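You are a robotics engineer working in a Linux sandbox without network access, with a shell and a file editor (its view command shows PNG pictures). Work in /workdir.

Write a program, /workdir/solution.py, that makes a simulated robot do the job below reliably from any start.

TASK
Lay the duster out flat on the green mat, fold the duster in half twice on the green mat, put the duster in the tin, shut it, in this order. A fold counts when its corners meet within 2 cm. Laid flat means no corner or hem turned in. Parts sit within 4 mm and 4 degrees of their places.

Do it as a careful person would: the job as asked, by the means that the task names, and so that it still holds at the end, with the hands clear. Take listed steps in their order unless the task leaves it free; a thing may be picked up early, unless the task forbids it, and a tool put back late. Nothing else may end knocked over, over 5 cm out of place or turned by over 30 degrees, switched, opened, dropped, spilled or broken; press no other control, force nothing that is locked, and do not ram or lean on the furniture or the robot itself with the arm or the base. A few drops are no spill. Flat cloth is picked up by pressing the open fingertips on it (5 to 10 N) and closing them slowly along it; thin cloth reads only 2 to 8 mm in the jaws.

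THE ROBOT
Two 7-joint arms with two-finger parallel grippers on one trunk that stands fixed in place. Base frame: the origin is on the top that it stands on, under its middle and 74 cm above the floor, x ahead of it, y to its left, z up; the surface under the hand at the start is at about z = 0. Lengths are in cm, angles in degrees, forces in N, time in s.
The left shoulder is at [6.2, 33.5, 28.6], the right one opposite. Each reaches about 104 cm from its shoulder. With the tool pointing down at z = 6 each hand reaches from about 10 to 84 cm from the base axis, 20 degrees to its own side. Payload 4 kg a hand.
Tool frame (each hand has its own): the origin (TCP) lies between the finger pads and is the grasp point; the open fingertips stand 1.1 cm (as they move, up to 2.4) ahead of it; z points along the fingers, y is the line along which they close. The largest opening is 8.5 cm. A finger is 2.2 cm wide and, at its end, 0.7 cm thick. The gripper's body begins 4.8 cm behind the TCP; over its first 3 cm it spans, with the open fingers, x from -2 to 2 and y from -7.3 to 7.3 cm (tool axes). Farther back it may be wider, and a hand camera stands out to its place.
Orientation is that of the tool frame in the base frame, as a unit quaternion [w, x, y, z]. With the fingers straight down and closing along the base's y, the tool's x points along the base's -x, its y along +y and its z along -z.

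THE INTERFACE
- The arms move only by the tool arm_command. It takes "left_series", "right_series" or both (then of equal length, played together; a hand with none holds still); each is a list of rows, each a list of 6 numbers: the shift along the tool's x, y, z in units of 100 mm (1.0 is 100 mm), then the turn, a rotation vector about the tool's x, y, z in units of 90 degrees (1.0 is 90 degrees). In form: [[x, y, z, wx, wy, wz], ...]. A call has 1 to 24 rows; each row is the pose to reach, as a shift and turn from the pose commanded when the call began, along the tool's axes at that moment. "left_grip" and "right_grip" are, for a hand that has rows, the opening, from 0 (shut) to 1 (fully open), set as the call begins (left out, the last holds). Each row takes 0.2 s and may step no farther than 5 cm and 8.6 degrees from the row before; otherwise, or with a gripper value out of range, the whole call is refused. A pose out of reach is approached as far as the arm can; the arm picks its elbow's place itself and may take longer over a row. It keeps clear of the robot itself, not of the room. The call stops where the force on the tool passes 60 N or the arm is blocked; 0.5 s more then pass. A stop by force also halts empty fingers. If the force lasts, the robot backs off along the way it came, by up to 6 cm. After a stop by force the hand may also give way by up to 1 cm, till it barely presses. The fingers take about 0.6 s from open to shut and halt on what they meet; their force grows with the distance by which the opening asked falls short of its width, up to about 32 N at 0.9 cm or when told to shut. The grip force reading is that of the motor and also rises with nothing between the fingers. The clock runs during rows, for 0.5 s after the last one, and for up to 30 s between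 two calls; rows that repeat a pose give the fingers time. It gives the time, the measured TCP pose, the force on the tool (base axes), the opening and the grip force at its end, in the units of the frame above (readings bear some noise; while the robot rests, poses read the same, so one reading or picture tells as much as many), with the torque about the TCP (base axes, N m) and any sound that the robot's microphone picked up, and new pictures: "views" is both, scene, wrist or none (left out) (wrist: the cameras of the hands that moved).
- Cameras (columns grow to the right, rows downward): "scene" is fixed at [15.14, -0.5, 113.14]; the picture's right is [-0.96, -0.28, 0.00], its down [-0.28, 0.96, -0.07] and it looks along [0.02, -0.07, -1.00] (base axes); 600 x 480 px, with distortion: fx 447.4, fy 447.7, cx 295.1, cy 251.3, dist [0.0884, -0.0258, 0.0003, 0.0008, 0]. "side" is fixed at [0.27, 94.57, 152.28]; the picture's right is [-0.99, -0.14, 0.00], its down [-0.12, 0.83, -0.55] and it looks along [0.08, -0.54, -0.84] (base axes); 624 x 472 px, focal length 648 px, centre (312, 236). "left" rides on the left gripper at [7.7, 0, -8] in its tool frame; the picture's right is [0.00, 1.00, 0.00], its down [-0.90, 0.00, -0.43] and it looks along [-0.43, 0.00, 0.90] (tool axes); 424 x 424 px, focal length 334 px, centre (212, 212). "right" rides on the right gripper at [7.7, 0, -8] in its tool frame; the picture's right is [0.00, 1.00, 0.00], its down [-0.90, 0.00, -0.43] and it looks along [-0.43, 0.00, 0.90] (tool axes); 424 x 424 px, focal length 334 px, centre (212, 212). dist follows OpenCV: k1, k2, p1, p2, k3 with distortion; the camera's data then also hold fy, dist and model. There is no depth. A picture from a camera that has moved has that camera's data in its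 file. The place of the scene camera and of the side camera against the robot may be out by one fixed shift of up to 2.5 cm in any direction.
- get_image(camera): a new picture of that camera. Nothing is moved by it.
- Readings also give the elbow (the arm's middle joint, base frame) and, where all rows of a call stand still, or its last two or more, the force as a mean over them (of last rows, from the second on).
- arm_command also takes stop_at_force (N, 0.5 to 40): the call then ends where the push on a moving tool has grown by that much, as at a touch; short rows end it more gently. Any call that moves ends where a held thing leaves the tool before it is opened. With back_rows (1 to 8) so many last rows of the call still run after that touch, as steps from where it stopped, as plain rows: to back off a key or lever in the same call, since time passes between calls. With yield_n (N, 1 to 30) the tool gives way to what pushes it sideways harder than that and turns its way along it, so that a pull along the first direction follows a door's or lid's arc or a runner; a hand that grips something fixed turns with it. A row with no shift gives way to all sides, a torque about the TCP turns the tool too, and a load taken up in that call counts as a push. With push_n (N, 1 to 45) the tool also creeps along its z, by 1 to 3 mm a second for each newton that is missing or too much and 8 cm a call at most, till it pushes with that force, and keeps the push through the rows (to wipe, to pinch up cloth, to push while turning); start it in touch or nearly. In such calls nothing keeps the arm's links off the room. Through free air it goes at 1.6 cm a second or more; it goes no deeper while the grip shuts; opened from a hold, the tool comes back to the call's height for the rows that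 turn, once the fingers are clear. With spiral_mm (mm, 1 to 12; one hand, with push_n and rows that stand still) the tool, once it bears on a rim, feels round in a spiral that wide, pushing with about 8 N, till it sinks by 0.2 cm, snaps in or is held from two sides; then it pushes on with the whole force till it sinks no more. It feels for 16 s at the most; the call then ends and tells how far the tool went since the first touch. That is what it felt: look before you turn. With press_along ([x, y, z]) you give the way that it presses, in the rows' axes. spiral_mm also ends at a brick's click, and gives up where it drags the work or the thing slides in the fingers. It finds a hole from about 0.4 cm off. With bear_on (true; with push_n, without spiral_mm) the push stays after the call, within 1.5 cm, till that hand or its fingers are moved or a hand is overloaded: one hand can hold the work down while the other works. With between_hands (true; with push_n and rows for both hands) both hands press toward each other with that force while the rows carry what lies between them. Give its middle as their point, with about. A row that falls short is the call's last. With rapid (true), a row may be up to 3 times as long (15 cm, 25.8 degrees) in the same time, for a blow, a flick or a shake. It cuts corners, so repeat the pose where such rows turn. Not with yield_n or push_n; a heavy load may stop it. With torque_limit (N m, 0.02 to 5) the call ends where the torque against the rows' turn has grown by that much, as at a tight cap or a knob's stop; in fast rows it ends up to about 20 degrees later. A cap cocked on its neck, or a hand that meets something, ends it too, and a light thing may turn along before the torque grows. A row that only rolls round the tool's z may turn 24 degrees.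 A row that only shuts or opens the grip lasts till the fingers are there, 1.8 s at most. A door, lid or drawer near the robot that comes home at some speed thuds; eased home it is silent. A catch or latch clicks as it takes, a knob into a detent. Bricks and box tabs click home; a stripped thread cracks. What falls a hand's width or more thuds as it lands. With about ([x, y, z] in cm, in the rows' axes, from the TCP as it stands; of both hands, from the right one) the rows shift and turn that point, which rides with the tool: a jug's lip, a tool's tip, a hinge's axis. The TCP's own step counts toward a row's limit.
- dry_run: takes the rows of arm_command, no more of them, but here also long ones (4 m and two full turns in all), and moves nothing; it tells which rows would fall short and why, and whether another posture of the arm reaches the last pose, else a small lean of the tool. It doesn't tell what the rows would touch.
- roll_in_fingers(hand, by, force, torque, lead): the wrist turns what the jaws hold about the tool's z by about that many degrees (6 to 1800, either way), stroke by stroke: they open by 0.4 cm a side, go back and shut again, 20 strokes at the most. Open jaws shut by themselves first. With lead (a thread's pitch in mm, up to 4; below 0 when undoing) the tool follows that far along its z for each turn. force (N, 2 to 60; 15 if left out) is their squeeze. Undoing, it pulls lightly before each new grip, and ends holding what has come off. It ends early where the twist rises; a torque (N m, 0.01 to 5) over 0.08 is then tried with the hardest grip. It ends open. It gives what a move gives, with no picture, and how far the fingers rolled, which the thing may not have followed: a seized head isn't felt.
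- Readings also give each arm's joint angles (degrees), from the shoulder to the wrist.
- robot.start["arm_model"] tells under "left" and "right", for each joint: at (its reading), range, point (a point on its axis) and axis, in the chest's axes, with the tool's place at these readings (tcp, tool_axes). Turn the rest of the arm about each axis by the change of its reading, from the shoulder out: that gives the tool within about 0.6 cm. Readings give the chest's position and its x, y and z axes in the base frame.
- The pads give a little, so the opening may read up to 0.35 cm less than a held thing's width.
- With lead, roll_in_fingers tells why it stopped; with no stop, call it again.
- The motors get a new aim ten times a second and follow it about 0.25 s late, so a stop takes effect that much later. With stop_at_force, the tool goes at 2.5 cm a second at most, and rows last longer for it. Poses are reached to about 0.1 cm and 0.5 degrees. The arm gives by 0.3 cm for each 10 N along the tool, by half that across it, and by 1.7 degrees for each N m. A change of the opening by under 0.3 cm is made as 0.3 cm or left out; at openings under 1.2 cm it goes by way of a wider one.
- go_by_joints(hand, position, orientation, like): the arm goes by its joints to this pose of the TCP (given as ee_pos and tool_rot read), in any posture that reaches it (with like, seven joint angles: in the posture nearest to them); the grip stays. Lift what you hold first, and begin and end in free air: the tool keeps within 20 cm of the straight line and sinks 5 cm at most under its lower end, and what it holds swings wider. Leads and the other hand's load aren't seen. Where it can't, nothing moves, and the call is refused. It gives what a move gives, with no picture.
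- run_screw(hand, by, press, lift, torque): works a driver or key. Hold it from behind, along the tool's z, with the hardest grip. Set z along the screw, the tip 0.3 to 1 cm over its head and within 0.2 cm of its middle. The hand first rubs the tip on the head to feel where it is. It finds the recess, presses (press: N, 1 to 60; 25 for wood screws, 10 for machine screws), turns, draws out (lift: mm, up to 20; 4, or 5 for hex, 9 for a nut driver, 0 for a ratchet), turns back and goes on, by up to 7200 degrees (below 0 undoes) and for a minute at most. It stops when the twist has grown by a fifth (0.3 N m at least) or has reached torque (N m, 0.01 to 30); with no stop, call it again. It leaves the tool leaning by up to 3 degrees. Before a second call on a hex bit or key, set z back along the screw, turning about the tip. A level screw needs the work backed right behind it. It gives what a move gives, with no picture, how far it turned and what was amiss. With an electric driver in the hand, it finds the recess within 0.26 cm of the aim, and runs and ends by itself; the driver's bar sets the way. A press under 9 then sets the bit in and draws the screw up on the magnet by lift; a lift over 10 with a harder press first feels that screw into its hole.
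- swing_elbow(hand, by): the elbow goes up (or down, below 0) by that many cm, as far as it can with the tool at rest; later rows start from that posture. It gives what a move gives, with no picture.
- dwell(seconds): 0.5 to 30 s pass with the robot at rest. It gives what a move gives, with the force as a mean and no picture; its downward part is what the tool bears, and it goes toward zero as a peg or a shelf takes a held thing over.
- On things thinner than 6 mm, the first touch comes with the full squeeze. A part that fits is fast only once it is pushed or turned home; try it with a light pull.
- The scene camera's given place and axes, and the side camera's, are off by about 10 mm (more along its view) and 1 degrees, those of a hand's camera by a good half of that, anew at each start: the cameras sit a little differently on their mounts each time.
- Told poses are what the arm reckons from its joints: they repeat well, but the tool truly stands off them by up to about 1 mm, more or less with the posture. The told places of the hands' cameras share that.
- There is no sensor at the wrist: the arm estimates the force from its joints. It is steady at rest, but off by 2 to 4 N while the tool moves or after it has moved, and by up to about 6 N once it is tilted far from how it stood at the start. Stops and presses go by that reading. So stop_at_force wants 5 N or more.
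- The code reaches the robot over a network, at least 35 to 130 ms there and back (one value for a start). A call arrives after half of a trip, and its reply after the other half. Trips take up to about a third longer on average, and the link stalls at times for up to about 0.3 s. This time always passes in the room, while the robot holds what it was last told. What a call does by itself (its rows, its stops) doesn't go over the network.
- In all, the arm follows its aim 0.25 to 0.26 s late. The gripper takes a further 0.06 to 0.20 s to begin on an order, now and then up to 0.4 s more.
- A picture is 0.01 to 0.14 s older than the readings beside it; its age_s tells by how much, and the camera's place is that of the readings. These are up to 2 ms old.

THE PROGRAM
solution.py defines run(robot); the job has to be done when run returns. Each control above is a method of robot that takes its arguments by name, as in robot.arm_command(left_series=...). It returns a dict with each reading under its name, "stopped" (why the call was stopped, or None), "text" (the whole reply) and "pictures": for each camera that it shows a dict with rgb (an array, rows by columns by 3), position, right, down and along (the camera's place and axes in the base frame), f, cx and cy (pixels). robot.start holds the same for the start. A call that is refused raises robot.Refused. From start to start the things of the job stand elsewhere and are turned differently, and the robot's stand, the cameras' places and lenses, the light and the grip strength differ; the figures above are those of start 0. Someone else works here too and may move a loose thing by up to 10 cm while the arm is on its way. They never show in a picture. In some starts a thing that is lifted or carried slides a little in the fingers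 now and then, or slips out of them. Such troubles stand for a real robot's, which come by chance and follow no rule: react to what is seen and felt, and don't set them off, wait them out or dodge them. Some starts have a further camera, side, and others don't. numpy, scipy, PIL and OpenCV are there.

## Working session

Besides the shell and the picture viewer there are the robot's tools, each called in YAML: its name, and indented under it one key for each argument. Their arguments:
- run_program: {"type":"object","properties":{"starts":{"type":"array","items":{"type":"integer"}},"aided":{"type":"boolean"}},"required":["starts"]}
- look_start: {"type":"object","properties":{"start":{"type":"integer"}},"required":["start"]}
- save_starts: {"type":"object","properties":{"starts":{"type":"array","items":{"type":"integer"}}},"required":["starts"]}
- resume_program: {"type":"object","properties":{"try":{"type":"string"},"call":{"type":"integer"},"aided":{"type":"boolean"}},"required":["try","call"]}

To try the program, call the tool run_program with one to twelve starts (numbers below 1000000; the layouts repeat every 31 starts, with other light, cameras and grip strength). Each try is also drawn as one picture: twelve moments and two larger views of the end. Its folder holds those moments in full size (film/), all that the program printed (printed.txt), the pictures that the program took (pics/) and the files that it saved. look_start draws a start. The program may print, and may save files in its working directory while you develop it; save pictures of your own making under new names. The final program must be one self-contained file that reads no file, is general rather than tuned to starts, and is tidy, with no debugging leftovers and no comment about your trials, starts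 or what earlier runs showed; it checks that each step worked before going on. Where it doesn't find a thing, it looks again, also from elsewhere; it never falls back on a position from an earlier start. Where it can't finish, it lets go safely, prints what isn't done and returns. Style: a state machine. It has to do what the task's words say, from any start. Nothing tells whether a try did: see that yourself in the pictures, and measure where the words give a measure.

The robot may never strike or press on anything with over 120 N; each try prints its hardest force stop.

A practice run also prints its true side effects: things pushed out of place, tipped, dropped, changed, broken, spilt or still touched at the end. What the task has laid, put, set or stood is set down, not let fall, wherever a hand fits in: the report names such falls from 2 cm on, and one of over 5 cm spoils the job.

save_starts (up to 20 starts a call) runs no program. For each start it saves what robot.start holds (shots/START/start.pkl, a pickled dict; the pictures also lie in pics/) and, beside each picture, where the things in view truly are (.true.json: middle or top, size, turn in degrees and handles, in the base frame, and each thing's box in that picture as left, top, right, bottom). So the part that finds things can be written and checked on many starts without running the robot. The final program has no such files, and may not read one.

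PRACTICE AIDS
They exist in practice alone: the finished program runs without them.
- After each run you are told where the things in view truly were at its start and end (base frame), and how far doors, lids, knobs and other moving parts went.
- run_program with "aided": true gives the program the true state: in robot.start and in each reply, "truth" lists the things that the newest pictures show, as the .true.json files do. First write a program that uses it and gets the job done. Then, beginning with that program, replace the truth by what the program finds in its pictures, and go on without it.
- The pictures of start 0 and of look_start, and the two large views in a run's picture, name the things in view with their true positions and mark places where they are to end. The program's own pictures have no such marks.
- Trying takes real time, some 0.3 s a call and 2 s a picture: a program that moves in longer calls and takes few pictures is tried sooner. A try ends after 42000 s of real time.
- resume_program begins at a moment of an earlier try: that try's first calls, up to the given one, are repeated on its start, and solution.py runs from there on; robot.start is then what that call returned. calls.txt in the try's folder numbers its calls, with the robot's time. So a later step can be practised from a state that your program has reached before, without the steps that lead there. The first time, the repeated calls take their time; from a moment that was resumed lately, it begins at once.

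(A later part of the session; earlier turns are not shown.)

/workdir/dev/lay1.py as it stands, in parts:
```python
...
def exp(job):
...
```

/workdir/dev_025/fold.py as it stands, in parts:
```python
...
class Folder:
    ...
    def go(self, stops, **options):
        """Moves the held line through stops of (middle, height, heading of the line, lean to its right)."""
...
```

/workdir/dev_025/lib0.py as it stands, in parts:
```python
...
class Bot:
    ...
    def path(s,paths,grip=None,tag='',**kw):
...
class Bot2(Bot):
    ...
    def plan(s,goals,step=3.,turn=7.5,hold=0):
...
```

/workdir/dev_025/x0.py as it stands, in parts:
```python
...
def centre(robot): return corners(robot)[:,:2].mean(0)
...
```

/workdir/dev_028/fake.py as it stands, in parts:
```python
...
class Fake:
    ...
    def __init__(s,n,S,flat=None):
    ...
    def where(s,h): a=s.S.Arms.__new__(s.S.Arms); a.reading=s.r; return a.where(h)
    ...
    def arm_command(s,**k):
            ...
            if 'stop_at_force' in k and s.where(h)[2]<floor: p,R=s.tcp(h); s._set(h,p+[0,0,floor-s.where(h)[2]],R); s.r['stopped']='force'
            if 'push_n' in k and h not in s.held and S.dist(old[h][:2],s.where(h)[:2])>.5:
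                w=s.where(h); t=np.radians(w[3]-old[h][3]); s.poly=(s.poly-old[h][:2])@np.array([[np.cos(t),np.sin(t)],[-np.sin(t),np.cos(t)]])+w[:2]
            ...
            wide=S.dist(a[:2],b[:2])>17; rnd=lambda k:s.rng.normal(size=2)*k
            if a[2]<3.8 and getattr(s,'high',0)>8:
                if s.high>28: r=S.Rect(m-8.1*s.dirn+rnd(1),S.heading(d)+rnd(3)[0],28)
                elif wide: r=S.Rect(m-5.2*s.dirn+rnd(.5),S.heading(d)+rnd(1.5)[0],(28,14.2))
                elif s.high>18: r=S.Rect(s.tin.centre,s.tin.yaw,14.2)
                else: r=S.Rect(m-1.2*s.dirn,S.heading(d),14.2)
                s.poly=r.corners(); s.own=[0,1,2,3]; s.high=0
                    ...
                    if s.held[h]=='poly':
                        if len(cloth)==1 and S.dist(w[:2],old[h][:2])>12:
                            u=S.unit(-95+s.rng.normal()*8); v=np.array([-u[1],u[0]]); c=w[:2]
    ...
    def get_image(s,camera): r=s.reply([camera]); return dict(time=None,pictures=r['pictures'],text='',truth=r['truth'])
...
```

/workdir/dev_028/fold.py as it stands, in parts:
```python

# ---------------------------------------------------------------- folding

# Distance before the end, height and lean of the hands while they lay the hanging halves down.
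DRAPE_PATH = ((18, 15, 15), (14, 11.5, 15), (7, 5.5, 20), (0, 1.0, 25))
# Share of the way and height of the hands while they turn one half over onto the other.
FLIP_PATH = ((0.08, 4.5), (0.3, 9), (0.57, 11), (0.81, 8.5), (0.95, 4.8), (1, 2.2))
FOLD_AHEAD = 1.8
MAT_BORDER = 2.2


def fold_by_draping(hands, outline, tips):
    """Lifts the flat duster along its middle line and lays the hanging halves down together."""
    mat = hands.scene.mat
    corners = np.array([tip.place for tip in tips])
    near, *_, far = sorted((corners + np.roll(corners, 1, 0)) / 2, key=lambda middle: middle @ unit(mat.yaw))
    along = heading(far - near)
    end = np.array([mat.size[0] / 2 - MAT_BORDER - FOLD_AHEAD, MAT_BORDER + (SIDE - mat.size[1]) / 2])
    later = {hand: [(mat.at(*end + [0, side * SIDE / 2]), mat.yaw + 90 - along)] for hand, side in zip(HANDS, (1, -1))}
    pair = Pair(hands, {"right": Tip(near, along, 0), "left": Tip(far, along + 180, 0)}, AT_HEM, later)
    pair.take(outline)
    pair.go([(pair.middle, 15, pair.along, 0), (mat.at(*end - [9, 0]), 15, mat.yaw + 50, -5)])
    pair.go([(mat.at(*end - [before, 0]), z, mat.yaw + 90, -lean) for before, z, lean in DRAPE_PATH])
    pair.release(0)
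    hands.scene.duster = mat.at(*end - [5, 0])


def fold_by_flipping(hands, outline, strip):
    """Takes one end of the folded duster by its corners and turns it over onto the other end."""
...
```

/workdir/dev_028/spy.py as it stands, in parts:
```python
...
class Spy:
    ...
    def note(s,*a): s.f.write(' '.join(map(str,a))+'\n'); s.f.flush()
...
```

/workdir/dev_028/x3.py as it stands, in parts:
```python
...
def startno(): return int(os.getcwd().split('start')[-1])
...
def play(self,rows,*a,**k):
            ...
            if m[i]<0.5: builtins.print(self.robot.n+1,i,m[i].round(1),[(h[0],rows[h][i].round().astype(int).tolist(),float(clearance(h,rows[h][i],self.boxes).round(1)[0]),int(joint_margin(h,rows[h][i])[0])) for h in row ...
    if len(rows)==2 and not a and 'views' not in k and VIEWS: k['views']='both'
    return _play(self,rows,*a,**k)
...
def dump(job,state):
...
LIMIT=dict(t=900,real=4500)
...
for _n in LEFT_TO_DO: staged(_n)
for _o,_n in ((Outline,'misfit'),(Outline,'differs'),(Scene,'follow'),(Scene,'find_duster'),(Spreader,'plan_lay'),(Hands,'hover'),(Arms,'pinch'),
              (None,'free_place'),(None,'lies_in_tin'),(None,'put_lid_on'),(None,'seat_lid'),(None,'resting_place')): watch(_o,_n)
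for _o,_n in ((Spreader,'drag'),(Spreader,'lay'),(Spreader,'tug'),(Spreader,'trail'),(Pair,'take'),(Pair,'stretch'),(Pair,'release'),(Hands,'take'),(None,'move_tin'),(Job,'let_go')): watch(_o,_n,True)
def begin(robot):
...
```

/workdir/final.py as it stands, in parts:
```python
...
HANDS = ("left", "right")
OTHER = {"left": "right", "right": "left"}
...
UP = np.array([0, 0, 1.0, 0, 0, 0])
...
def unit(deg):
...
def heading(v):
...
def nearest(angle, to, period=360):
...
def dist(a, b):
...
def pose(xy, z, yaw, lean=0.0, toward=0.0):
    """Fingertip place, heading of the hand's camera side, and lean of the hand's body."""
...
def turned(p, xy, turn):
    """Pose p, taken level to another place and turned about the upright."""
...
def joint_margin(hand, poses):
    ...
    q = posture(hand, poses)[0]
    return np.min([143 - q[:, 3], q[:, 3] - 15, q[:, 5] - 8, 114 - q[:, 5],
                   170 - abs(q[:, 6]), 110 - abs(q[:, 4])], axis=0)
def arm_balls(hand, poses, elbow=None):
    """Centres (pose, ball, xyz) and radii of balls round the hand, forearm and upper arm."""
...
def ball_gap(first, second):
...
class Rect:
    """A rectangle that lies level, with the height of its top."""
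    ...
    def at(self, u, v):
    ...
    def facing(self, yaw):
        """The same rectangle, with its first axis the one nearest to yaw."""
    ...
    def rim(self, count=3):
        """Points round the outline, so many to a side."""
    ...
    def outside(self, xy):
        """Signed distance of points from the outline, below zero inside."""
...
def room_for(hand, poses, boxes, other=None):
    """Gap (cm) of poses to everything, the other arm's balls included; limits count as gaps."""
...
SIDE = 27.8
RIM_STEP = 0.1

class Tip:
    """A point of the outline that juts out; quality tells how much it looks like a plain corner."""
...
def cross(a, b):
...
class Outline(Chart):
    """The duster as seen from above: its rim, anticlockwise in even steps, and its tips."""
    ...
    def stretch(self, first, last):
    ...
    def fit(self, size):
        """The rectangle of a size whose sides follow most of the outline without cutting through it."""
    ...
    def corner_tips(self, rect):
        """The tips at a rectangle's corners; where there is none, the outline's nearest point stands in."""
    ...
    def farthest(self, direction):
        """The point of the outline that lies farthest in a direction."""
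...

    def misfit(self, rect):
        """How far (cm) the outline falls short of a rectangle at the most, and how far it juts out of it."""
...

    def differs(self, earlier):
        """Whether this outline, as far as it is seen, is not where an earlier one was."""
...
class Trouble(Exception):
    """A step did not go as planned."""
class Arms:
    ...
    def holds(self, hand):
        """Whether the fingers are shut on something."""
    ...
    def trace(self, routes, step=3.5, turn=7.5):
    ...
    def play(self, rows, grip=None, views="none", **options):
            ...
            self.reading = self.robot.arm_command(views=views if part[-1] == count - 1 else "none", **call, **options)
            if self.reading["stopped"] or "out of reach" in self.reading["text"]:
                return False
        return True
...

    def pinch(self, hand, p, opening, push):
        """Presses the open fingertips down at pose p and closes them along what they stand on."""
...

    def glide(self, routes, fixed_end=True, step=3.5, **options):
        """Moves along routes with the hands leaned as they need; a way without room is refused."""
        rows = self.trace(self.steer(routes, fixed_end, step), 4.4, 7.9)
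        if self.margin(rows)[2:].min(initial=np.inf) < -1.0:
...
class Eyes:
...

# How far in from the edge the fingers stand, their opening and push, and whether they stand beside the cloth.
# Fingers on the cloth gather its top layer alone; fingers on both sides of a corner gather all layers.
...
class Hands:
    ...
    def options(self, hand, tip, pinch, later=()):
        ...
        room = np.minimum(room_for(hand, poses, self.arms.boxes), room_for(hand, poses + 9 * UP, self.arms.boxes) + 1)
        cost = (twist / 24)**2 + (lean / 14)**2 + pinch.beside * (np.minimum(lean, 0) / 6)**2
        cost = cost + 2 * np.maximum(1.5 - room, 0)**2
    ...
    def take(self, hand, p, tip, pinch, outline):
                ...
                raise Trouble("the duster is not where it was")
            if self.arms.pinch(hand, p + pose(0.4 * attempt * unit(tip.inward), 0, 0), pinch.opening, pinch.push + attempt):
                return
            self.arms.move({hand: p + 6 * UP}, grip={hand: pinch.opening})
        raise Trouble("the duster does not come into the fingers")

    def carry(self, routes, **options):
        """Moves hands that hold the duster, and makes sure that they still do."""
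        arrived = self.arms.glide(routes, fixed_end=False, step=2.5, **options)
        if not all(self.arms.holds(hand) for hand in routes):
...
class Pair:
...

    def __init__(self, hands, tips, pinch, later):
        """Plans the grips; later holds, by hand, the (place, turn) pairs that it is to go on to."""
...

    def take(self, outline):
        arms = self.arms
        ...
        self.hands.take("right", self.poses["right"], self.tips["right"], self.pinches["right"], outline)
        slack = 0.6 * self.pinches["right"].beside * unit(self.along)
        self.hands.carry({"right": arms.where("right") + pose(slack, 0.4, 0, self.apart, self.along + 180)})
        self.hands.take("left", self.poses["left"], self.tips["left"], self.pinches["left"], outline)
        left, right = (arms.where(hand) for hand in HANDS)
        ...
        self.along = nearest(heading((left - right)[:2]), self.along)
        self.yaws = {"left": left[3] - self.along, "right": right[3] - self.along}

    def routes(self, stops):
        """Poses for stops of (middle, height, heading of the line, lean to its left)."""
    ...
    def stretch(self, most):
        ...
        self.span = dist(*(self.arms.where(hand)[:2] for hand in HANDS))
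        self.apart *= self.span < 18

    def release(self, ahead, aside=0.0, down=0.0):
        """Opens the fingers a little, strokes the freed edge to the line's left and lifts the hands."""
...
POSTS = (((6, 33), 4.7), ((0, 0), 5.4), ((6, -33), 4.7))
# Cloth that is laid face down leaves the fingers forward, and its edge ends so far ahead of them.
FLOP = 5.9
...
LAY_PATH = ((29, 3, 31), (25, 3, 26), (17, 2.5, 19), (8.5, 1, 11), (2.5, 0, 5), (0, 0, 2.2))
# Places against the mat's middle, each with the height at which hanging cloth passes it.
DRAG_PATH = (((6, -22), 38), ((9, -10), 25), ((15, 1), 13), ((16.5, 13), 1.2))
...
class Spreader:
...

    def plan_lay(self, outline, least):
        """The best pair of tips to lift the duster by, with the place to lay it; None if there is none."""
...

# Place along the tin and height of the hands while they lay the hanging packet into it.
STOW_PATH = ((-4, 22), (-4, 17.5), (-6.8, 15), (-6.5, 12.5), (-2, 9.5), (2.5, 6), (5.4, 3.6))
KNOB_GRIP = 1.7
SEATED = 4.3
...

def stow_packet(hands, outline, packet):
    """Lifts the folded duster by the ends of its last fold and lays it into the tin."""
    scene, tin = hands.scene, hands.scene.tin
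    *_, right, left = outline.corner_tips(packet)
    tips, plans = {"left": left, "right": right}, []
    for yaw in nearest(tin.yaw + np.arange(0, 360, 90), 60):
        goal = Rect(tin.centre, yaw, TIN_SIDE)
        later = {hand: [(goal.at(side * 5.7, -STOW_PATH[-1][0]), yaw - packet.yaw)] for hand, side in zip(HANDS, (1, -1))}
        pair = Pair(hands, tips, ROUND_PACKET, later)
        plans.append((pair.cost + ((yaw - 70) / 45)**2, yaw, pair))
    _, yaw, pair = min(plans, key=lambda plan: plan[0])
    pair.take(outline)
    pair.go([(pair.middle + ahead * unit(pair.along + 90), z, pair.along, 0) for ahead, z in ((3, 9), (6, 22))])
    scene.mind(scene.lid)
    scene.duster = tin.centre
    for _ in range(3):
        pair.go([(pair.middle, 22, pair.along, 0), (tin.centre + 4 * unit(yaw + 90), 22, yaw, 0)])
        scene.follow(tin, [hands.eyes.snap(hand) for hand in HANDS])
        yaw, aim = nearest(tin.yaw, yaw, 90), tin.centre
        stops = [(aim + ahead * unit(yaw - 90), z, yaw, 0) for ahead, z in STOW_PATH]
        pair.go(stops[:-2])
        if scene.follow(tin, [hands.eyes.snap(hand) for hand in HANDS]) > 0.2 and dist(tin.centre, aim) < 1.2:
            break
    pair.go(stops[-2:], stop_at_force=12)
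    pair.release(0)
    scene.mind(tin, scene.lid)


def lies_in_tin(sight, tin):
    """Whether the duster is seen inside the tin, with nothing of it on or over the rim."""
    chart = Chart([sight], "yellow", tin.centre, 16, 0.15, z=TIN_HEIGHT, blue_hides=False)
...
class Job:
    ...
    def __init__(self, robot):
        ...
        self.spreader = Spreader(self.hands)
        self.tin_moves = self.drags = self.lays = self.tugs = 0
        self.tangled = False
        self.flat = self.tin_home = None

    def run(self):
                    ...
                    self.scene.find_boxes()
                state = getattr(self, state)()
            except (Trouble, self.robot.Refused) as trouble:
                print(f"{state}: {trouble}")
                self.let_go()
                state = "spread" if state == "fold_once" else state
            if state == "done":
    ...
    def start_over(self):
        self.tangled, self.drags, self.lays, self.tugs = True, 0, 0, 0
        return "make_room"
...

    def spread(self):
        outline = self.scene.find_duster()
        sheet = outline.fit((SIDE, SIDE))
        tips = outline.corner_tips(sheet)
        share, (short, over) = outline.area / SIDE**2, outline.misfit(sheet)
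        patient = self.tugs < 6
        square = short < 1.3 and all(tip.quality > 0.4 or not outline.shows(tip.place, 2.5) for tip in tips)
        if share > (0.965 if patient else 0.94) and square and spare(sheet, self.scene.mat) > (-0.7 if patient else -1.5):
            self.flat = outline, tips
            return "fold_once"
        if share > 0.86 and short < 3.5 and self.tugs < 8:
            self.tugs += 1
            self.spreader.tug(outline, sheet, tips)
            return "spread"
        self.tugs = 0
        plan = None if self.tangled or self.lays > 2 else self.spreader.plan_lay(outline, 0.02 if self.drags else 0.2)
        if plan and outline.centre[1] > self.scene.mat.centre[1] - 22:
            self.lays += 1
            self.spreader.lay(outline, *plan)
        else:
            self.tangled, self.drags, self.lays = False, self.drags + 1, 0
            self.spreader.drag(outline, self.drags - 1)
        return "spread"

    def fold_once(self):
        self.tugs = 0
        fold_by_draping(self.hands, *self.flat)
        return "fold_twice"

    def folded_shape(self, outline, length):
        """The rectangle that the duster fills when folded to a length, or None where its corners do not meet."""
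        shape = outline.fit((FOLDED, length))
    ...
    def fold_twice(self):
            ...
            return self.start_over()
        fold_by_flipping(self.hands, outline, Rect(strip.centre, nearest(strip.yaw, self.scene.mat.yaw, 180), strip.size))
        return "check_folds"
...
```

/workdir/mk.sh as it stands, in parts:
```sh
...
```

```bash
cd /workdir && rm -rf dev_029 && cp -r dev dev_029 && cat > e1.py <<'E'
from sub import *
cut('arms','    def pinch(self','    def glide','''    def pinch(self, hand, p, opening, push, inward=None):
        """Presses the open fingertips down at pose p and closes them along what they stand on.

        The finger that stands farther along inward, if that is given, stays where it is.
        """
        zero = self.bear_on(hand, p, opening, push)
        across = unit(p[3] + 90) * (0 if inward is None else np.sign(unit(p[3] + 90) @ unit(inward)))
        for width in np.linspace(opening, 1.4, 5 if across.any() else 2)[1:]:
            row = self.where(hand) + pose(across * (self.width(hand) - width) / 2, 0, 0)
            self.press(hand, [row] * 3, zero + push, grip={hand: width})
        self.press(hand, [self.where(hand) + pose(0.15 * unit(p[3]), 0, 0)] * 3, zero + 3, grip={hand: 0})
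        self.hold([hand], 2)
        if self.holds(hand) and self.reading[hand + "_finger_force"] < 12:
            for width in (self.width(hand) + 1.0, 0):
                self.hold([hand], 3, grip={hand: width})
        self.move({hand: self.where(hand) + 0.6 * UP})
        return self.holds(hand)

''')
cut('hands','# How far in from','LEANS =','''# How far in from the edge the fingers stand, their opening and push, by how much the ridge that they gather is
# turned from the inward direction, and whether one finger stands beside the cloth. Two fingers on the cloth gather
# its top layer alone; a finger beside it gathers all layers.
Pinch = namedtuple("Pinch", "depth opening push askew beside still", defaults=[0, False, False])
ON_TOP = Pinch(3.0, 3.6, 7.5)
AT_HEM = Pinch(2.0, 3.6, 7.5)
AT_CORNER = Pinch(1.7, 4.0, 7.0, 45, True)
AT_EDGE = Pinch(1.4, 4.4, 7.0, 90, True, True)
PRESSING = Pinch(3.2, 2.0, 5.0)
''')
sub('hands','pinch.beside * (np.minimum(lean, 0) / 6)**2','(pinch.beside and abs(pinch.askew) < 90) * (np.minimum(lean, 0) / 6)**2')
sub('hands','''            if self.arms.pinch(hand, p + pose(0.4 * attempt * unit(tip.inward), 0, 0), pinch.opening, pinch.push + attempt):
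                return
''','''            deeper = p + pose(0.3 * attempt * unit(tip.inward), 0, 0)
            if self.arms.pinch(hand, deeper, pinch.opening, pinch.push + attempt, tip.inward if pinch.still else None):
                return
''')
cut('hands','    def __init__(self, hands, tips, pinch, later)','    def take(self, outline)','''    def __init__(self, hands, tips, pinches, later):
        """Plans the grips; later holds, by hand, the (place, turn) pairs that it is to go on to."""
        self.hands, self.arms, self.tips, self.pinches = hands, hands.arms, tips, pinches
        self.along = nearest(heading(tips["left"].place - tips["right"].place), 45)
        (lefts, left_cost), (rights, right_cost) = (hands.options(h, tips[h], pinches[h], later[h]) for h in HANDS)
        i, k, apart = np.indices((10, 10, 3)).reshape(3, -1) * [[1], [1], [12]]
        leaning = rights[k] + np.outer(apart, pose((0, 0), 0, 0, 1, self.along + 180))
        gaps = [ball_gap(arm_balls("left", lefts[i] + z * UP), arm_balls("right", leaning)) for z in (0, 9)]
        cramped = np.maximum(1.5 - np.min(gaps + [room_for("right", leaning, self.arms.boxes) + 1], axis=0), 0)
        cost = left_cost[i] + right_cost[k] + 2 * cramped**2 + (apart / 16)**2
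        best = cost.argmin()
        self.cost, self.apart, self.poses = cost[best], apart[best], {"left": lefts[i[best]], "right": rights[k[best]]}

''')
sub('hands','''        slack = 0.6 * self.pinches["right"].beside * unit(self.along)
        self.hands.carry({"right": arms.where("right") + pose(slack, 0.4, 0, self.apart, self.along + 180)})
''','''        back = 1.7 * unit(self.tips["right"].inward) * (self.pinches["right"].askew == 90 and not self.pinches["right"].still)
        self.hands.carry({"right": arms.where("right") + pose(back, 0.4, 0, self.apart, self.along + 180)})
''')
sub('hands','''        self.yaws = {"left": left[3] - self.along, "right": right[3] - self.along}
''','''        self.yaws = {"left": left[3] - self.along, "right": right[3] - self.along}
        self.apart = np.clip(1.5 * (20 - self.span), 0, 16)
''')
sub('hands','''        self.apart *= self.span < 18
''','''        self.apart = np.clip(1.5 * (20 - self.span), 0, 16)
''')
cut('hands','    def release(self',None,'''    def release(self, ahead=0.0):
        """Opens the fingers a little, strokes the freed edge down to the line's left and lifts the hands."""
        self.arms.hold(HANDS, 3, grip=dict.fromkeys(HANDS, 2.3))
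        if ahead:
            self.arms.glide({hand: [self.arms.where(hand) * (1 - UP) + pose(d * unit(self.along + 90), STROKE_HEIGHT, 0)
                                    for d in (1.5, ahead)] for hand in HANDS}, fixed_end=False, step=1.2)
        self.hands.lift(*HANDS)
''')
sub('hands','LEANS =','STROKE_HEIGHT = 0.7\nLEANS =')
cut('flat','# Cloth that is laid face','# Places against','''# The edge that the fingers hold ends so far ahead of them.
FLOP = 4.5
# Distance before the end and height of the hands on their way down; the lower hem first skims the table.
LAY_PATH = ((32, 30), (31, 24.8), (26, 23.2), (21, 20), (15, 15), (8, 9), (2.5, 4.2), (0, 2.0))
''')
cut('flat','    def plan_lay',None,'''    def plan_lay(self, outline, gentle, skip):
        """A pair of tips to lift the duster by: the best but for skip, or None if there is none."""
        tips = outline.tips + [outline.farthest(direction) for direction in range(0, 360, 45)]
        lines = []
        for right, left in product(tips, repeat=2):
            line = left.place - right.place
            along, length = nearest(heading(line), 45), np.linalg.norm(line)
            if length > 12 and -55 < along < 130:
                side = np.sign(cross(line, outline.centre - right.place))
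                askew = nearest(np.array([right.inward - side * 45, left.inward - side * 135]), along) - along
                merit = (right.quality + 0.1) * (left.quality + 0.1) * np.exp(-askew @ askew / 60**2)
                lines.append((merit * min(length / SIDE, 1)**2 * (1 if side > 0 else 0.7), along, {"left": left, "right": right}))
        plans = []
        for merit, along, tips in sorted(lines, key=lambda line: -line[0])[:8]:
            pinches, later, sheet = {}, {}, self.laying_place()
            for hand, side in zip(HANDS, (1, -1)):
                off = nearest(along + 90 + side * 90 - tips[hand].inward, 0)
                square = tips[hand].quality > 0.3 and 15 < abs(off) < 85 and not gentle
                pinches[hand] = AT_CORNER._replace(askew=45 * np.sign(off)) if square else ON_TOP._replace(askew=off)
                later[hand] = [(sheet.at(side * 12.8, SIDE / 2), sheet.yaw - along + off - pinches[hand].askew)]
            pair = Pair(self.hands, tips, pinches, later)
            if pair.cost < 14:
                plans.append((merit * np.exp(-pair.cost / 8), pair))
        return sorted(plans, key=lambda plan: -plan[0])[skip % len(plans)][1] if plans else None

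    def laying_place(self):
        """Where both hands have room to lay the duster down: over the mat's far edge."""
        return Rect(self.scene.mat.at(8, -3.5), self.scene.mat.yaw + 14, SIDE)

    def lay(self, outline, pair):
        """Lifts the duster by two tips till it hangs, stretches it and trails it down."""
        sheet, along = self.laying_place(), pair.along
        pair.take(outline)
        pair.span = min(pair.span, 22.5)
        pair.go([(pair.middle, 5, pair.along, 0)])
        for hand in HANDS:
            pair.yaws[hand] += nearest(along - pair.tips[hand].inward - pair.pinches[hand].askew, 0, 180) + pair.along - along
        stops = [(sheet.at(0, SIDE / 2 - FLOP - before), z, sheet.yaw, 0) for before, z in LAY_PATH]
        pair.go([(pair.middle, 20, pair.along, 0), (sheet.at(2, -12), 34, sheet.yaw, 0)])
        pair.stretch(27)
        pair.go(stops[:1])
        pair.go(stops[1:], step=1.8)
        pair.release(5.5)
        self.scene.duster = sheet.centre

    def tug(self, outline, tip, shift, turn=0.0):
        """Slides a corner along under the pressing fingertips."""
        arms, end = self.arms, tip.place + shift + PRESSING.depth * unit(tip.inward + turn)
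        hand, p, _ = self.hands.nearer_hand(tip, PRESSING, [(end, turn)], "right")
        self.scene.park(OTHER[hand])
        if self.hands.hover(hand, p, PRESSING.opening).differs(outline):
            raise Trouble("the duster is not where it was")
        push = arms.bear_on(hand, p, PRESSING.opening, PRESSING.push) + PRESSING.push
        rows = arms.steer({hand: turned(arms.where(hand), end, turn)}, fixed_end=False)
        arms.press(hand, arms.trace(rows, 1.5, 6)[hand], push)
        self.hands.lift(hand)
        self.scene.duster = outline.centre + shift / 2

    def smooth(self, outline, tips):
        """Draws the shorter diagonal out to its length, by the end that has more room."""
        def cost(k):
            beyond = tips[k].place - 2 * unit(tips[k].inward)
            return (self.hands.nearer_hand(tips[k], PRESSING, (), "right")[2] + max(self.scene.mat.outside(beyond), 0) / 2
                    + dist(tips[k].place, tips[k - 1].place) / 2 + dist(tips[k].place, tips[k - 3].place) / 2)

        lengths = [dist(tips[k].place, tips[k + 2].place) for k in (0, 1)]
        k = min(np.argmin(lengths) + [0, 2], key=cost)
        self.tug(outline, tips[k], (min(lengths) - DIAGONAL - 0.4) * unit(tips[k].inward))

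    def place(self, outline, sheet, tips):
        """Slides the flat duster wholly onto the mat, by the corner that has the longest way out."""
        goal = resting_place(sheet, self.scene.mat)
        shifts = goal.corners() - [tip.place for tip in tips]
        k = np.argmin([shift @ unit(tip.inward) - np.linalg.norm(shift) / 2 for shift, tip in zip(shifts, tips)])
        self.tug(outline, tips[k], shifts[k], goal.yaw - sheet.yaw)
''')
sub('hands','''    def carry(self, routes, **options):''','''    def carry(self, routes, step=2.5, **options):''')
sub('hands','fixed_end=False, step=2.5, **options)','fixed_end=False, step=step, **options)')
sub('arms','rows = self.trace(self.steer(routes, fixed_end, step), 4.4, 7.9)','rows = self.trace(self.steer(routes, fixed_end, step), 4.4, 7.9)')
sub('cloth','RIM_STEP = 0.1','DIAGONAL = 39.1\nRIM_STEP = 0.1')
sub('cloth','''    def differs(self''','''    def flaws(self, tips):
        """By how much (cm) the diagonals between four tips fall short, and the outline bulges beyond them."""
        corners = np.array([tip.place for tip in tips])
        sides = np.roll(corners, -1, 0) - corners
        beyond = cross(self.rim[self.open][:, None] - corners, sides) / np.maximum(np.linalg.norm(sides, axis=1), 1)
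        return DIAGONAL - np.linalg.norm(corners[:2] - corners[2:], axis=1).min(), beyond.max(initial=0)

    def differs(self''')
open('/workdir/dev/fold.py','w').write('''

# ---------------------------------------------------------------- folding

# Distance before the end, height and lean of the hands while they lay the hanging halves down.
DRAPE_PATH = ((19, 15, 15), (18, 12.3, 15), (14, 11, 15), (7, 5.5, 20), (0, 1.0, 25))
FOLD_AHEAD = 1.8
MAT_BORDER = 2.2


def fold(hands, outline, tips, near_pinch, far_pinch=AT_HEM):
    """Lifts the duster along its middle line, turns it by a quarter and lays the hanging halves down together."""
    mat = hands.scene.mat
    corners = np.array([tip.place for tip in tips])
    near, *_, far = sorted((corners + np.roll(corners, 1, 0)) / 2, key=lambda middle: middle @ unit(mat.yaw))
    along = heading(far - near)
    near, far = (outline.rim_toward((near + far) / 2, along + turn) for turn in (180, 0))
    end = np.array([mat.size[0] / 2 - MAT_BORDER - FOLD_AHEAD, MAT_BORDER + (SIDE - mat.size[1]) / 2])
    later = {hand: [(mat.at(*end + [0, side * dist(near, far) / 2]), mat.yaw + 90 - along)] for hand, side in zip(HANDS, (1, -1))}
    pair = Pair(hands, {"right": Tip(near, along, 0), "left": Tip(far, along + 180, 0)},
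                {"right": near_pinch, "left": far_pinch}, later)
    pair.take(outline)
    pair.go([(pair.middle, 15, pair.along, 0), (mat.at(*end - [9, 0]), 15, mat.yaw + 50, -5)])
    pair.go([(mat.at(*end - [before, 0]), z, mat.yaw + 90, -lean) for before, z, lean in DRAPE_PATH], step=2.0)
    pair.release()
    hands.scene.duster = mat.at(*end - [5, 0])
''')
sub('cloth','''    def misfit(self''','''    def rim_toward(self, place, direction):
        """Where a line from a place inside the outline leaves it."""
        offsets = self.rim - place
        return self.rim[(offsets @ unit(direction) / np.linalg.norm(offsets, axis=1)).argmax()]

    def misfit(self''')
cut('tin','# Place along the tin','KNOB_GRIP','''# Place along the tin, height and lean of the hand while it lays the hanging packet into it.
STOW_PATH = ((-3, 22, 0), (-5, 17, 10), (-6.3, 13, 15), (-5.8, 11, 15), (-3, 10, 15), (0, 7.8, 15), (2.2, 5, 20), (3.2, 2.2, 20))
''')
cut('tin','def stow_packet','def lies_in_tin','''def stow_packet(hands, outline, packet):
    """Lifts the folded duster by the middle of its last fold and lays it into the tin."""
    scene, arms, tin = hands.scene, hands.arms, hands.scene.tin
    tip, plans = Tip(outline.rim_toward(packet.centre, packet.yaw), packet.yaw + 180, 0), []
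    for way in nearest(tin.yaw + np.arange(0, 360, 90), packet.yaw):
        end = tin.centre + STOW_PATH[-1][0] * unit(way)
        hand, p, cost = hands.nearer_hand(tip, AT_EDGE, [(end, way - packet.yaw)], "right")
        room = room_for(hand, pose(end, 3, p[3] + way - packet.yaw, STOW_PATH[-1][2], way), ROOM)[0]
        plans.append((cost + ((way - packet.yaw) / 120)**2 + max(3 - room, 0), way, hand, p))
    _, way, hand, p = min(plans, key=lambda plan: plan[0])
    scene.park(OTHER[hand])
    hands.take(hand, p, tip, AT_EDGE, outline)
    p = arms.where(hand)
    hands.carry({hand: [pose(p[:2] + back * unit(tip.inward), z, p[3]) for back, z in ((2, 6), (6, 14), (6, 22))]})
    scene.mind(scene.lid)
    scene.duster = tin.centre
    for _ in range(3):
        way, aim = nearest(tin.yaw, way, 90), tin.centre
        route = [pose(aim + ahead * unit(way), z, p[3] + way - packet.yaw, lean, way) for ahead, z, lean in STOW_PATH]
        hands.carry({hand: [arms.where(hand) * (1 - UP) + 22 * UP] + route[:2]})
        if scene.follow(tin, [hands.eyes.snap(hand)]) > 0.2 and dist(tin.centre, aim) < 0.7:
            break
    hands.carry({hand: route[2:5]}, step=1.2)
    hands.carry({hand: route[5:]}, step=1.2, stop_at_force=12)
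    arms.hold([hand], 3, grip={hand: arms.width(hand) + 2.0})
    hands.lift(hand)
    scene.mind(tin, scene.lid)


''')
cut('main','    def spread(self)','    def fold_once','''    def spread(self):
        spreader, mat, outline = self.spreader, self.scene.mat, self.scene.find_duster()
        sheet = outline.fit((SIDE, SIDE))
        tips = outline.corner_tips(sheet)
        share, (slack, bulge) = outline.area / SIDE**2, outline.flaws(tips)
        allowed = min(1.3 + 0.25 * self.lays, 2.6)
        flat = share > 0.985 - allowed / 40 and slack < allowed and bulge < 0.7 * allowed
        if flat and spare(sheet, mat) > -0.4 - 0.15 * self.tugs:
            self.flat = outline, tips
            return "fold_once"
        self.tugs += 1
        if flat and self.tugs < 10:
            spreader.place(outline, sheet, tips)
        elif share > 0.86 and bulge < 1.4 and self.tugs < 6 and share > self.share + 0.005:
            self.share = share
            spreader.smooth(outline, tips)
            return "spread"
        else:
            self.tugs, heaped = 0, outline.centre[1] < mat.centre[1] - 22 or self.scene.tin.outside(outline.centre) < 0
            pair = None if heaped else spreader.plan_lay(outline, self.layered and share < 0.6, self.troubles)
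            self.layered = share < 0.6 and pair is not None and not self.layered
            if pair:
                self.lays += 1
                spreader.lay(outline, pair)
            else:
                self.drags += 1
                spreader.drag(outline, self.drags - 1)
        self.share = 0.0
        return "spread"

''')
sub('main','''        self.tin_moves = self.drags = self.lays = self.tugs = 0
        self.tangled = False
''','''        self.tin_moves = self.drags = self.lays = self.tugs = self.troubles = 0
        self.layered, self.share = False, 0.0
''')
sub('main','''                state = getattr(self, state)()
''','''                state, self.troubles = getattr(self, state)(), 0
''')
sub('main','''                self.let_go()
''','''                self.troubles += 1
                self.let_go()
''')
sub('main','self.tangled, self.drags, self.lays, self.tugs = True, 0, 0, 0','self.layered, self.drags, self.lays, self.tugs = True, 0, 0, 0')
sub('main','fold_by_draping(self.hands, *self.flat)','fold(self.hands, *self.flat, AT_HEM)')
sub('main','''        fold_by_flipping(self.hands, outline, Rect(strip.centre, nearest(strip.yaw, self.scene.mat.yaw, 180), strip.size))''','''        fold(self.hands, outline, [Tip(corner, 0, 0) for corner in strip.corners()], AT_EDGE)''')
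sub('x3',"(Outline,'misfit'),","(Outline,'misfit'),(Outline,'flaws'),")
sub('x3',"(Spreader,'tug'),","(Spreader,'tug'),(Spreader,'smooth'),(Spreader,'place'),")
sub('x3',"    if len(rows)==2 and not a and 'views' not in k and VIEWS: k['views']='both'","    if (len(rows)==2 or LIMIT.get('look') and self.holds(next(iter(rows)))) and not a and 'views' not in k and 'push_n' not in k and VIEWS: k['views']='both'")
E
python3 e1.py && cat > dev/fold2.py <<'E'

STARTS=[int(s) for s in '0 1 2 3 4 5 6 8 14 15 19 23'.split()]
def idx(): return STARTS.index(startno()) if startno() in STARTS else startno()%12
LIMIT.update(t=1000,real=4800)
def side_pic(job):
    if VIEWS and 'side' in job.robot.start['pictures']: job.robot.get_image(camera='side')
_release=Pair.release
def release(self,ahead=0.0):
    if not ahead or idx()%3==0: return _release(self,ahead)
    a=self.arms; a.hold(HANDS,3,grip=dict.fromkeys(HANDS,2.3)); f=unit(self.along+90)
    if idx()%3==1:
        note('>> W2')
        a.glide({h:[a.where(h)*(1-UP)+pose(d*f,0.7,0) for d in(1.5,5.0)] for h in HANDS},fixed_end=False,step=1.2)
        a.play({h:np.tile(a.where(h),(6,1)) for h in HANDS},push_n=8.0)
        a.hold(HANDS,1)
    else:
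        note('>> W3')
        a.glide({h:[a.where(h)*(1-UP)+pose(d*f,z,0) for d,z in((1.0,1.3),(4.0,0.9),(7.5,0.55))] for h in HANDS},fixed_end=False,step=1.2)
    self.hands.lift(*HANDS)
Pair.release=release
if os.path.basename(os.getcwd()).count('start') and idx()%4==3: AT_CORNER=AT_CORNER._replace(still=True)
_flaws=Outline.flaws
def flip(job,outline,strip,lean):
    hands,arms=job.hands,job.arms; way=nearest(strip.yaw,0,180)-90
    tip=Tip(outline.rim_toward(strip.centre,way+180),way,0); far=outline.rim_toward(strip.centre,way)
    hand,p,c=hands.nearer_hand(tip,AT_EDGE,[(far-4.5*unit(way),0)],'left'); job.scene.park(OTHER[hand])
    hands.take(hand,p,tip,AT_EDGE,outline); p=arms.where(hand); end=far-4.8*unit(way)
    route=[pose(p[:2]+s*(end-p[:2]),z,p[3],l*lean,way) for s,z,l in((.08,3.5,-.2),(.3,8,-.1),(.52,10.3,.1),(.78,8.3,.5),(.94,4.8,.9),(1,2.3,1))]
    hands.carry({hand:route[:3]},step=1.5); side_pic(job); hands.carry({hand:route[3:]},step=1.5); side_pic(job)
    arms.hold([hand],3,grip={hand:2.6},views='both' if VIEWS else 'none')
    arms.glide({hand:[pose(end+d*unit(way),z,p[3],l*lean,way) for d,z,l in((1.5,1.6,.6),(3,1.2,.2),(6,1.1,0))]},fixed_end=False,step=1.2)
    hands.lift(hand); job.scene.duster=strip.centre+7*unit(way); job.crease=way+180
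def fold_twice(self):
    note('STATE fold_twice after call',self.robot.n); dump(self,'fold_twice'); LIMIT['look']=1
    o=self.scene.find_duster(); strip=self.folded_shape(o,SIDE); self.crease=0
    if strip is None: return self.start_over()
    tips=[Tip(c,0,0) for c in strip.corners()]; v=[0,1,2,0,3,4,0,2,1,3,0,4][idx()]; note('>> V%d'%v)
    if v==0: fold(self.hands,o,tips,AT_EDGE)
    if v==1: fold(self.hands,o,tips,AT_EDGE,AT_EDGE)
    if v==2: fold(self.hands,o,tips,AT_EDGE._replace(still=False))
    if v==3: flip(self,o,strip,0)
    if v==4: flip(self,o,strip,35)
    return 'check_folds'
Job.fold_twice=fold_twice
def check_folds(self):
    note('STATE check_folds after call',self.robot.n); dump(self,'check_folds')
    o=self.scene.find_duster(); self.folded_shape(o,FOLDED)
    return 'put_back' if o.area<330 else self.start_over()
Job.check_folds=check_folds
def stow(self):
    note('STATE stow after call',self.robot.n); dump(self,'stow')
    global AT_EDGE
    if idx()%2: AT_EDGE=AT_EDGE._replace(still=False,depth=1.6,opening=5.0)
    o=self.scene.find_duster(); stow_packet(self.hands,o,o.fit((FOLDED,FOLDED)).facing(self.crease)); return 'check_tin'
Job.stow=stow
_spread=Job.spread
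def spread(self):
    if self.lays>=2: self.lays=6
    return _spread(self)
Job.spread=spread
E
sh mk.sh fold2 && for n in 0 1 4 5; do V=1 python3 dev/fake.py $n 2>&1 | tail -22 | cut -c1-200; done
```

```text
fold_twice: the duster is not where it was
fold_twice: the duster is not where it was
fold_twice: the duster is not where it was
fold_twice: the duster is not where it was
fold_twice: the duster is not where it was
fold_twice: the duster is not where it was
fold_twice: the duster is not where it was
fold_twice: the duster is not where it was
fold_twice: the duster is not where it was
fold_twice: the duster is not where it was
fold_twice: the duster is not where it was
fold_twice: the duster is not where it was
fold_twice: the duster is not where it was
fold_twice: the duster is not where it was
fold_twice: the duster is not where it was
fold_twice: the duster is not where it was
fold_twice: the duster is not where it was
fold_twice: the duster is not where it was
fold_twice: the duster is not where it was
fold_twice: the duster is not where it was
Not done: folding it twice, putting it in the tin, shutting the tin
sim 781 cpu 61
fold_twice: the duster is not where it was
fold_twice: the duster is not where it was
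fold_twice: the duster is not where it was
fold_twice: the duster is not where it was
fold_twice: the duster is not where it was
fold_twice: the duster is not where it was
fold_twice: the duster is not where it was
fold_twice: the duster is not where it was
fold_twice: the duster is not where it was
fold_twice: the duster is not where it was
fold_twice: the duster is not where it was
fold_twice: the duster is not where it was
fold_twice: the duster is not where it was
fold_twice: the duster is not where it was
fold_twice: the duster is not where it was
fold_twice: the duster is not where it was
fold_twice: the duster is not where it was
fold_twice: the duster is not where it was
fold_twice: the duster is not where it was
fold_twice: the duster is not where it was
Not done: folding it twice, putting it in the tin, shutting the tin
sim 996 cpu 74
STATE spread 323 491.4
331 14 0.1 [('r', [8, 22, 11, -30, 7, -4], 0.1, 46)]
332 0 0.1 [('r', [8, 22, 11, -30, 7, -4], 0.1, 46)]
333 0 0.1 [('r', [8, 22, 9, -30, 7, -4], 0.1, 43)]
333 1 0.1 [('r', [8, 22, 7, -30, 7, -4], 0.1, 40)]
STATE spread 337 508.4
360 5 -0.2 [('l', [25, 24, -1, 90, 0, -14], 2.6, -3)]
STATE spread 378 574.0
STATE spread 392 591.0
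415 5 -0.2 [('l', [25, 24, -1, 90, 0, -14], 2.6, -3)]
STATE spread 433 656.6
STATE spread 447 673.8
470 5 -0.1 [('l', [25, 24, -1, 90, 0, -14], 2.6, -3)]
STATE spread 488 739.6
STATE spread 502 756.4
STATE fold_once 508 768.4
STATE make_room 568 859.2
STATE spread 571 860.8
STATE spread 607 919.8
STATE spread 621 936.8
ENOUGH
sim 1003 cpu 71
342 5 -0.2 [('l', [25, 24, -1, 90, 0, -14], 2.6, -3)]
STATE spread 358 567.4
STATE spread 370 586.4
STATE fold_once 376 598.4
STATE make_room 436 689.2
STATE spread 438 692.6
STATE spread 473 747.6
STATE spread 485 766.2
508 5 -0.1 [('l', [25, 24, -1, 90, 0, -14], 2.6, -3)]
STATE spread 524 830.2
530 18 0.5 [('r', [7, 22, 11, -30, 7, -4], 0.5, 46)]
531 0 0.5 [('r', [7, 22, 11, -30, 7, -4], 0.5, 46)]
532 0 0.5 [('r', [7, 22, 9, -30, 7, -4], 0.5, 42)]
532 1 0.5 [('r', [7, 22, 7, -30, 7, -4], 0.5, 39)]
STATE spread 536 849.0
559 4 0.5 [('l', [25, 24, -1, 90, 0, -14], 3.1, -1)]
559 5 -0.4 [('l', [25, 24, -1, 90, 0, -14], 2.6, -4)]
STATE spread 575 913.0
STATE spread 587 932.6
STATE fold_once 593 945.0
ENOUGH
sim 1036 cpu 80
```

```bash
cd /workdir && for s in 13 22; do grep -v "  B \|  T " runs/029_start$s/log.txt | grep -B5 "PRINT trouble the hands were\|PRINT trouble the duster slip"  | cut -c1-330 | sed "s/^/$s: /" ; done
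```

```text
13:     l [26.67, 30.33, 3.23] F [-0.6, 0.5, 0.9] w 0.15 2.4 q [-17, 32, -18, 144, 10, 12, 121] e [27, 40, 64]
13: == pinch [. left [26.5, 30.1, 0.5, -130.2, 6.5, 7.6] 5.80 5.00] -> True
13: 148 arm_ t=279.6 real=1575 {'views': 'both'} stopped in row 3 (left hand): the held thing left the tool; the commanded pose is now the measured one 
13:     l [26.99, 28.87, 7.35] F [0.4, 1.6, 0.0] w 0.08 0.2 q [13, 23, -7, 138, 15, 31, 97] e [22, 30, 67]
13:     r [30.62, 7.14, 7.28] F [-0.2, -1.4, 1.2] w 0.24 31.0 q [53, 39, -8, 100, 8, 42, 79] e [22, -12, 62]
13: PRINT trouble the hands were stopped on their way
13: --
13:     l [25.2, 30.93, 3.32] F [0.2, -0.4, 0.8] w 0.04 30.8 q [-23, 33, -16, 142, -7, 18, -36] e [27, 43, 64]
13: == pinch [. left [24.7, 30.3, 0.6, 52.0, 9.8, 12.6] 5.80 5.00] -> True
13: 213 arm_ t=400.1 real=2180 {'views': 'both'} stopped in row 3 (left hand): the held thing left the tool; the commanded pose is now the measured one 
13:     l [25.64, 29.67, 7.24] F [0.2, 0.7, 0.3] w 0.0 25.2 q [3, 25, -4, 136, -1, 35, -58] e [24, 33, 67]
13:     r [30.77, 7.9, 7.3] F [-1.3, -3.2, 2.1] w 0.24 31.1 q [68, 39, 14, 99, -12, 44, 106] e [17, -8, 61]
13: PRINT trouble the duster slipped out of the fingers
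22:     l [39.83, -3.98, 37.15] F [-2.9, 1.3, 0.6] w 0.21 43.9 q [175, -48, 88, 70, 34, 91, 116] e [37, 34, 57]
22:    span 14.09
22: 232 arm_ t=492.4 real=2989 {'views': 'both'}  ['left hand out of reach, approached as far as the arm can: row 1 (row 1: joint 1 at its end (1 is at the shoulder); short by 0.5 cm and 3.0 degrees)']
22:     l [39.53, -4.0, 36.66] F [-4.4, -0.7, -0.3] w 0.21 43.4 q [175, -46, 91, 71, 31, 90, 115] e [36, 34, 58]
22:     r [24.6, -7.27, 36.36] F [2.3, 3.0, 2.6] w 0.29 44.0 q [47, -5, -15, 102, 8, 76, -64] e [4, -36, 70]
22: PRINT trouble the hands were stopped on their way
```

```bash
cd /workdir && cat > e2.py <<'E'
from sub import *
sub('fake',"if 'push_n' in k and h not in s.held and","if 'push_n' in k and h+'_grip' not in k and h not in s.held and")
sub('fake',"r=S.Rect(m-8.1*s.dirn+rnd(1),S.heading(d)+rnd(3)[0],28)","r=S.Rect(m-9.4*s.dirn+rnd(1),S.heading(d)+rnd(3)[0],27.7)")
sub('fake',"else: r=S.Rect(m-1.2*s.dirn,S.heading(d),14.2)","else: r=S.Rect(m-5.2*s.dirn+rnd(.5),S.heading(d)+rnd(2)[0],14.2)")
sub('fake',"if a[2]<3.8 and","if min(a[2],b[2])<3.8 and")
sub('fake',"if len(cloth)==1 and S.dist(w[:2],old[h][:2])>12:","""area=cv2.contourArea(np.float32(s.poly))
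                        if len(s.poly)==4 and area<250:
                            if s.tin.outside(w[:2])<0 and w[2]<4: s.poly=S.Rect(s.tin.centre,s.tin.yaw,14.2).corners()
                        elif len(s.poly)==4 and area<450:
                            if old[h][2]>8 and w[2]<4: s.poly=S.Rect(w[:2]+[0,2.2],0,14.2).corners()
                        elif len(cloth)==1 and S.dist(w[:2],old[h][:2])>12:""")
sub('arms','''            if self.reading["stopped"] or "out of reach" in self.reading["text"]:
''','''            stopped = self.reading["stopped"] or ""
            self.shut.update({h: False for h in rows if "thing left the tool" in stopped and h + " hand" in stopped})
            if stopped or "out of reach" in self.reading["text"]:
''')
sub('core',"return np.min([143 - q[:, 3],","return np.min([141 - q[:, 3],")
E
python3 e2.py; sh mk.sh fold2 && for n in 0 1 4 5; do V=1 python3 dev/fake.py $n 2>&1 | tail -32 | cut -c1-200; done
```

```text
101 1 0.2 [('r', [8, 21, 7, -27, 2, -1], 0.2, 43)]
STATE spread 105 153.0
STATE spread 144 216.8
STATE spread 158 234.0
STATE spread 197 297.8
STATE spread 211 314.6
STATE spread 250 378.4
258 14 0.4 [('r', [8, 21, 11, -30, 2, -1], 0.4, 49)]
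259 0 0.4 [('r', [8, 21, 11, -30, 2, -1], 0.4, 49)]
260 0 0.4 [('r', [8, 21, 9, -30, 2, -1], 0.4, 46)]
260 1 0.4 [('r', [8, 21, 7, -30, 2, -1], 0.4, 43)]
STATE spread 264 395.8
STATE spread 303 459.6
STATE spread 317 476.8
STATE spread 356 540.6
STATE spread 370 557.4
STATE spread 409 621.2
STATE spread 423 638.2
STATE spread 462 702.0
STATE spread 476 719.2
STATE spread 515 783.0
523 14 0.3 [('r', [8, 21, 11, -29, 2, -1], 0.3, 49)]
524 0 0.3 [('r', [8, 21, 11, -29, 2, -1], 0.3, 49)]
525 0 0.3 [('r', [8, 21, 9, -29, 2, -1], 0.3, 46)]
525 1 0.4 [('r', [8, 21, 7, -29, 2, -1], 0.4, 43)]
STATE spread 529 800.0
STATE spread 568 863.8
STATE spread 582 880.2
STATE spread 621 944.0
STATE spread 635 961.0
ENOUGH
sim 1025 cpu 87
30 1 -1.3 [('r', [45, -6, 2, 90, 0, 0], -1.3, 30)]
STATE make_room 31 44.2
STATE spread 33 46.8
STATE spread 54 76.8
STATE spread 93 139.0
STATE spread 107 156.4
STATE spread 148 222.6
STATE spread 162 239.6
STATE spread 203 305.8
STATE spread 217 323.0
STATE spread 258 389.2
STATE spread 272 406.2
STATE spread 313 472.2
STATE spread 327 489.2
STATE spread 368 555.0
STATE spread 382 572.0
STATE spread 423 638.2
STATE spread 437 655.2
STATE spread 478 721.4
STATE spread 492 738.2
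STATE spread 533 804.4
STATE spread 547 821.4
STATE spread 588 887.2
596 14 0.3 [('r', [8, 21, 11, -31, 2, -1], 0.3, 49)]
597 0 0.3 [('r', [8, 21, 11, -31, 2, -1], 0.3, 49)]
598 0 0.3 [('r', [8, 21, 9, -31, 2, -1], 0.3, 46)]
598 1 0.4 [('r', [8, 21, 7, -31, 2, -1], 0.4, 43)]
STATE spread 602 904.2
STATE spread 643 970.4
STATE spread 657 987.6
ENOUGH
sim 1054 cpu 85
158 0 0.1 [('r', [7, 22, 9, -30, 7, -4], 0.1, 43)]
158 1 0.2 [('r', [7, 22, 7, -30, 7, -4], 0.2, 40)]
STATE spread 162 247.6
STATE spread 203 313.8
STATE spread 217 330.8
STATE spread 258 397.0
STATE spread 272 414.0
STATE spread 313 480.2
STATE spread 327 497.6
STATE spread 368 563.8
STATE spread 382 581.2
STATE spread 423 647.0
STATE spread 437 664.4
STATE spread 478 730.6
486 14 0.5 [('r', [7, 23, 12, -31, 12, -7], 0.5, 43)]
487 0 0.5 [('r', [7, 23, 12, -31, 12, -7], 0.5, 43)]
488 0 0.5 [('r', [7, 23, 9, -31, 12, -7], 0.5, 40)]
488 1 0.5 [('r', [7, 23, 7, -31, 12, -7], 0.5, 37)]
STATE spread 492 747.2
STATE spread 533 813.4
STATE spread 547 831.0
STATE spread 588 897.2
STATE spread 602 914.2
625 5 0.3 [('l', [25, 24, -1, 99, 2, -14], 2.6, -2)]
STATE spread 643 979.6
651 14 0.4 [('r', [8, 21, 11, -32, 2, -1], 0.4, 49)]
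652 0 0.4 [('r', [8, 21, 11, -32, 2, -1], 0.4, 49)]
653 0 0.4 [('r', [8, 21, 9, -32, 2, -1], 0.4, 46)]
653 1 0.5 [('r', [8, 21, 7, -32, 2, -1], 0.5, 43)]
STATE spread 657 996.8
ENOUGH
sim 1063 cpu 86
29 3 -1.3 [('r', [44, -8, 2, 90, 0, 0], -1.3, 27)]
30 0 -1.3 [('r', [44, -8, 2, 90, 0, 0], -1.3, 27)]
30 1 -1.3 [('r', [44, -8, 2, 90, 0, 0], -1.3, 27)]
STATE make_room 31 44.0
STATE spread 33 46.6
41 2 0.2 [('l', [12, -7, 4, -101, 0, -2], 0.2, 28)]
41 3 0.1 [('l', [12, -7, 3, -101, 0, -2], 0.1, 26)]
STATE spread 54 77.4
STATE spread 91 138.0
STATE spread 103 156.8
STATE spread 142 221.4
STATE spread 154 240.2
STATE spread 193 304.8
STATE spread 205 323.2
STATE spread 244 387.8
STATE spread 256 406.8
STATE spread 295 471.4
STATE spread 307 490.2
STATE spread 346 554.8
STATE spread 358 574.0
STATE spread 397 638.4
STATE spread 409 657.2
STATE spread 448 721.8
STATE spread 460 741.0
STATE spread 499 805.6
STATE spread 511 824.4
STATE spread 550 889.0
STATE spread 562 908.2
STATE spread 601 972.8
STATE spread 613 991.6
ENOUGH
sim 1056 cpu 86
```

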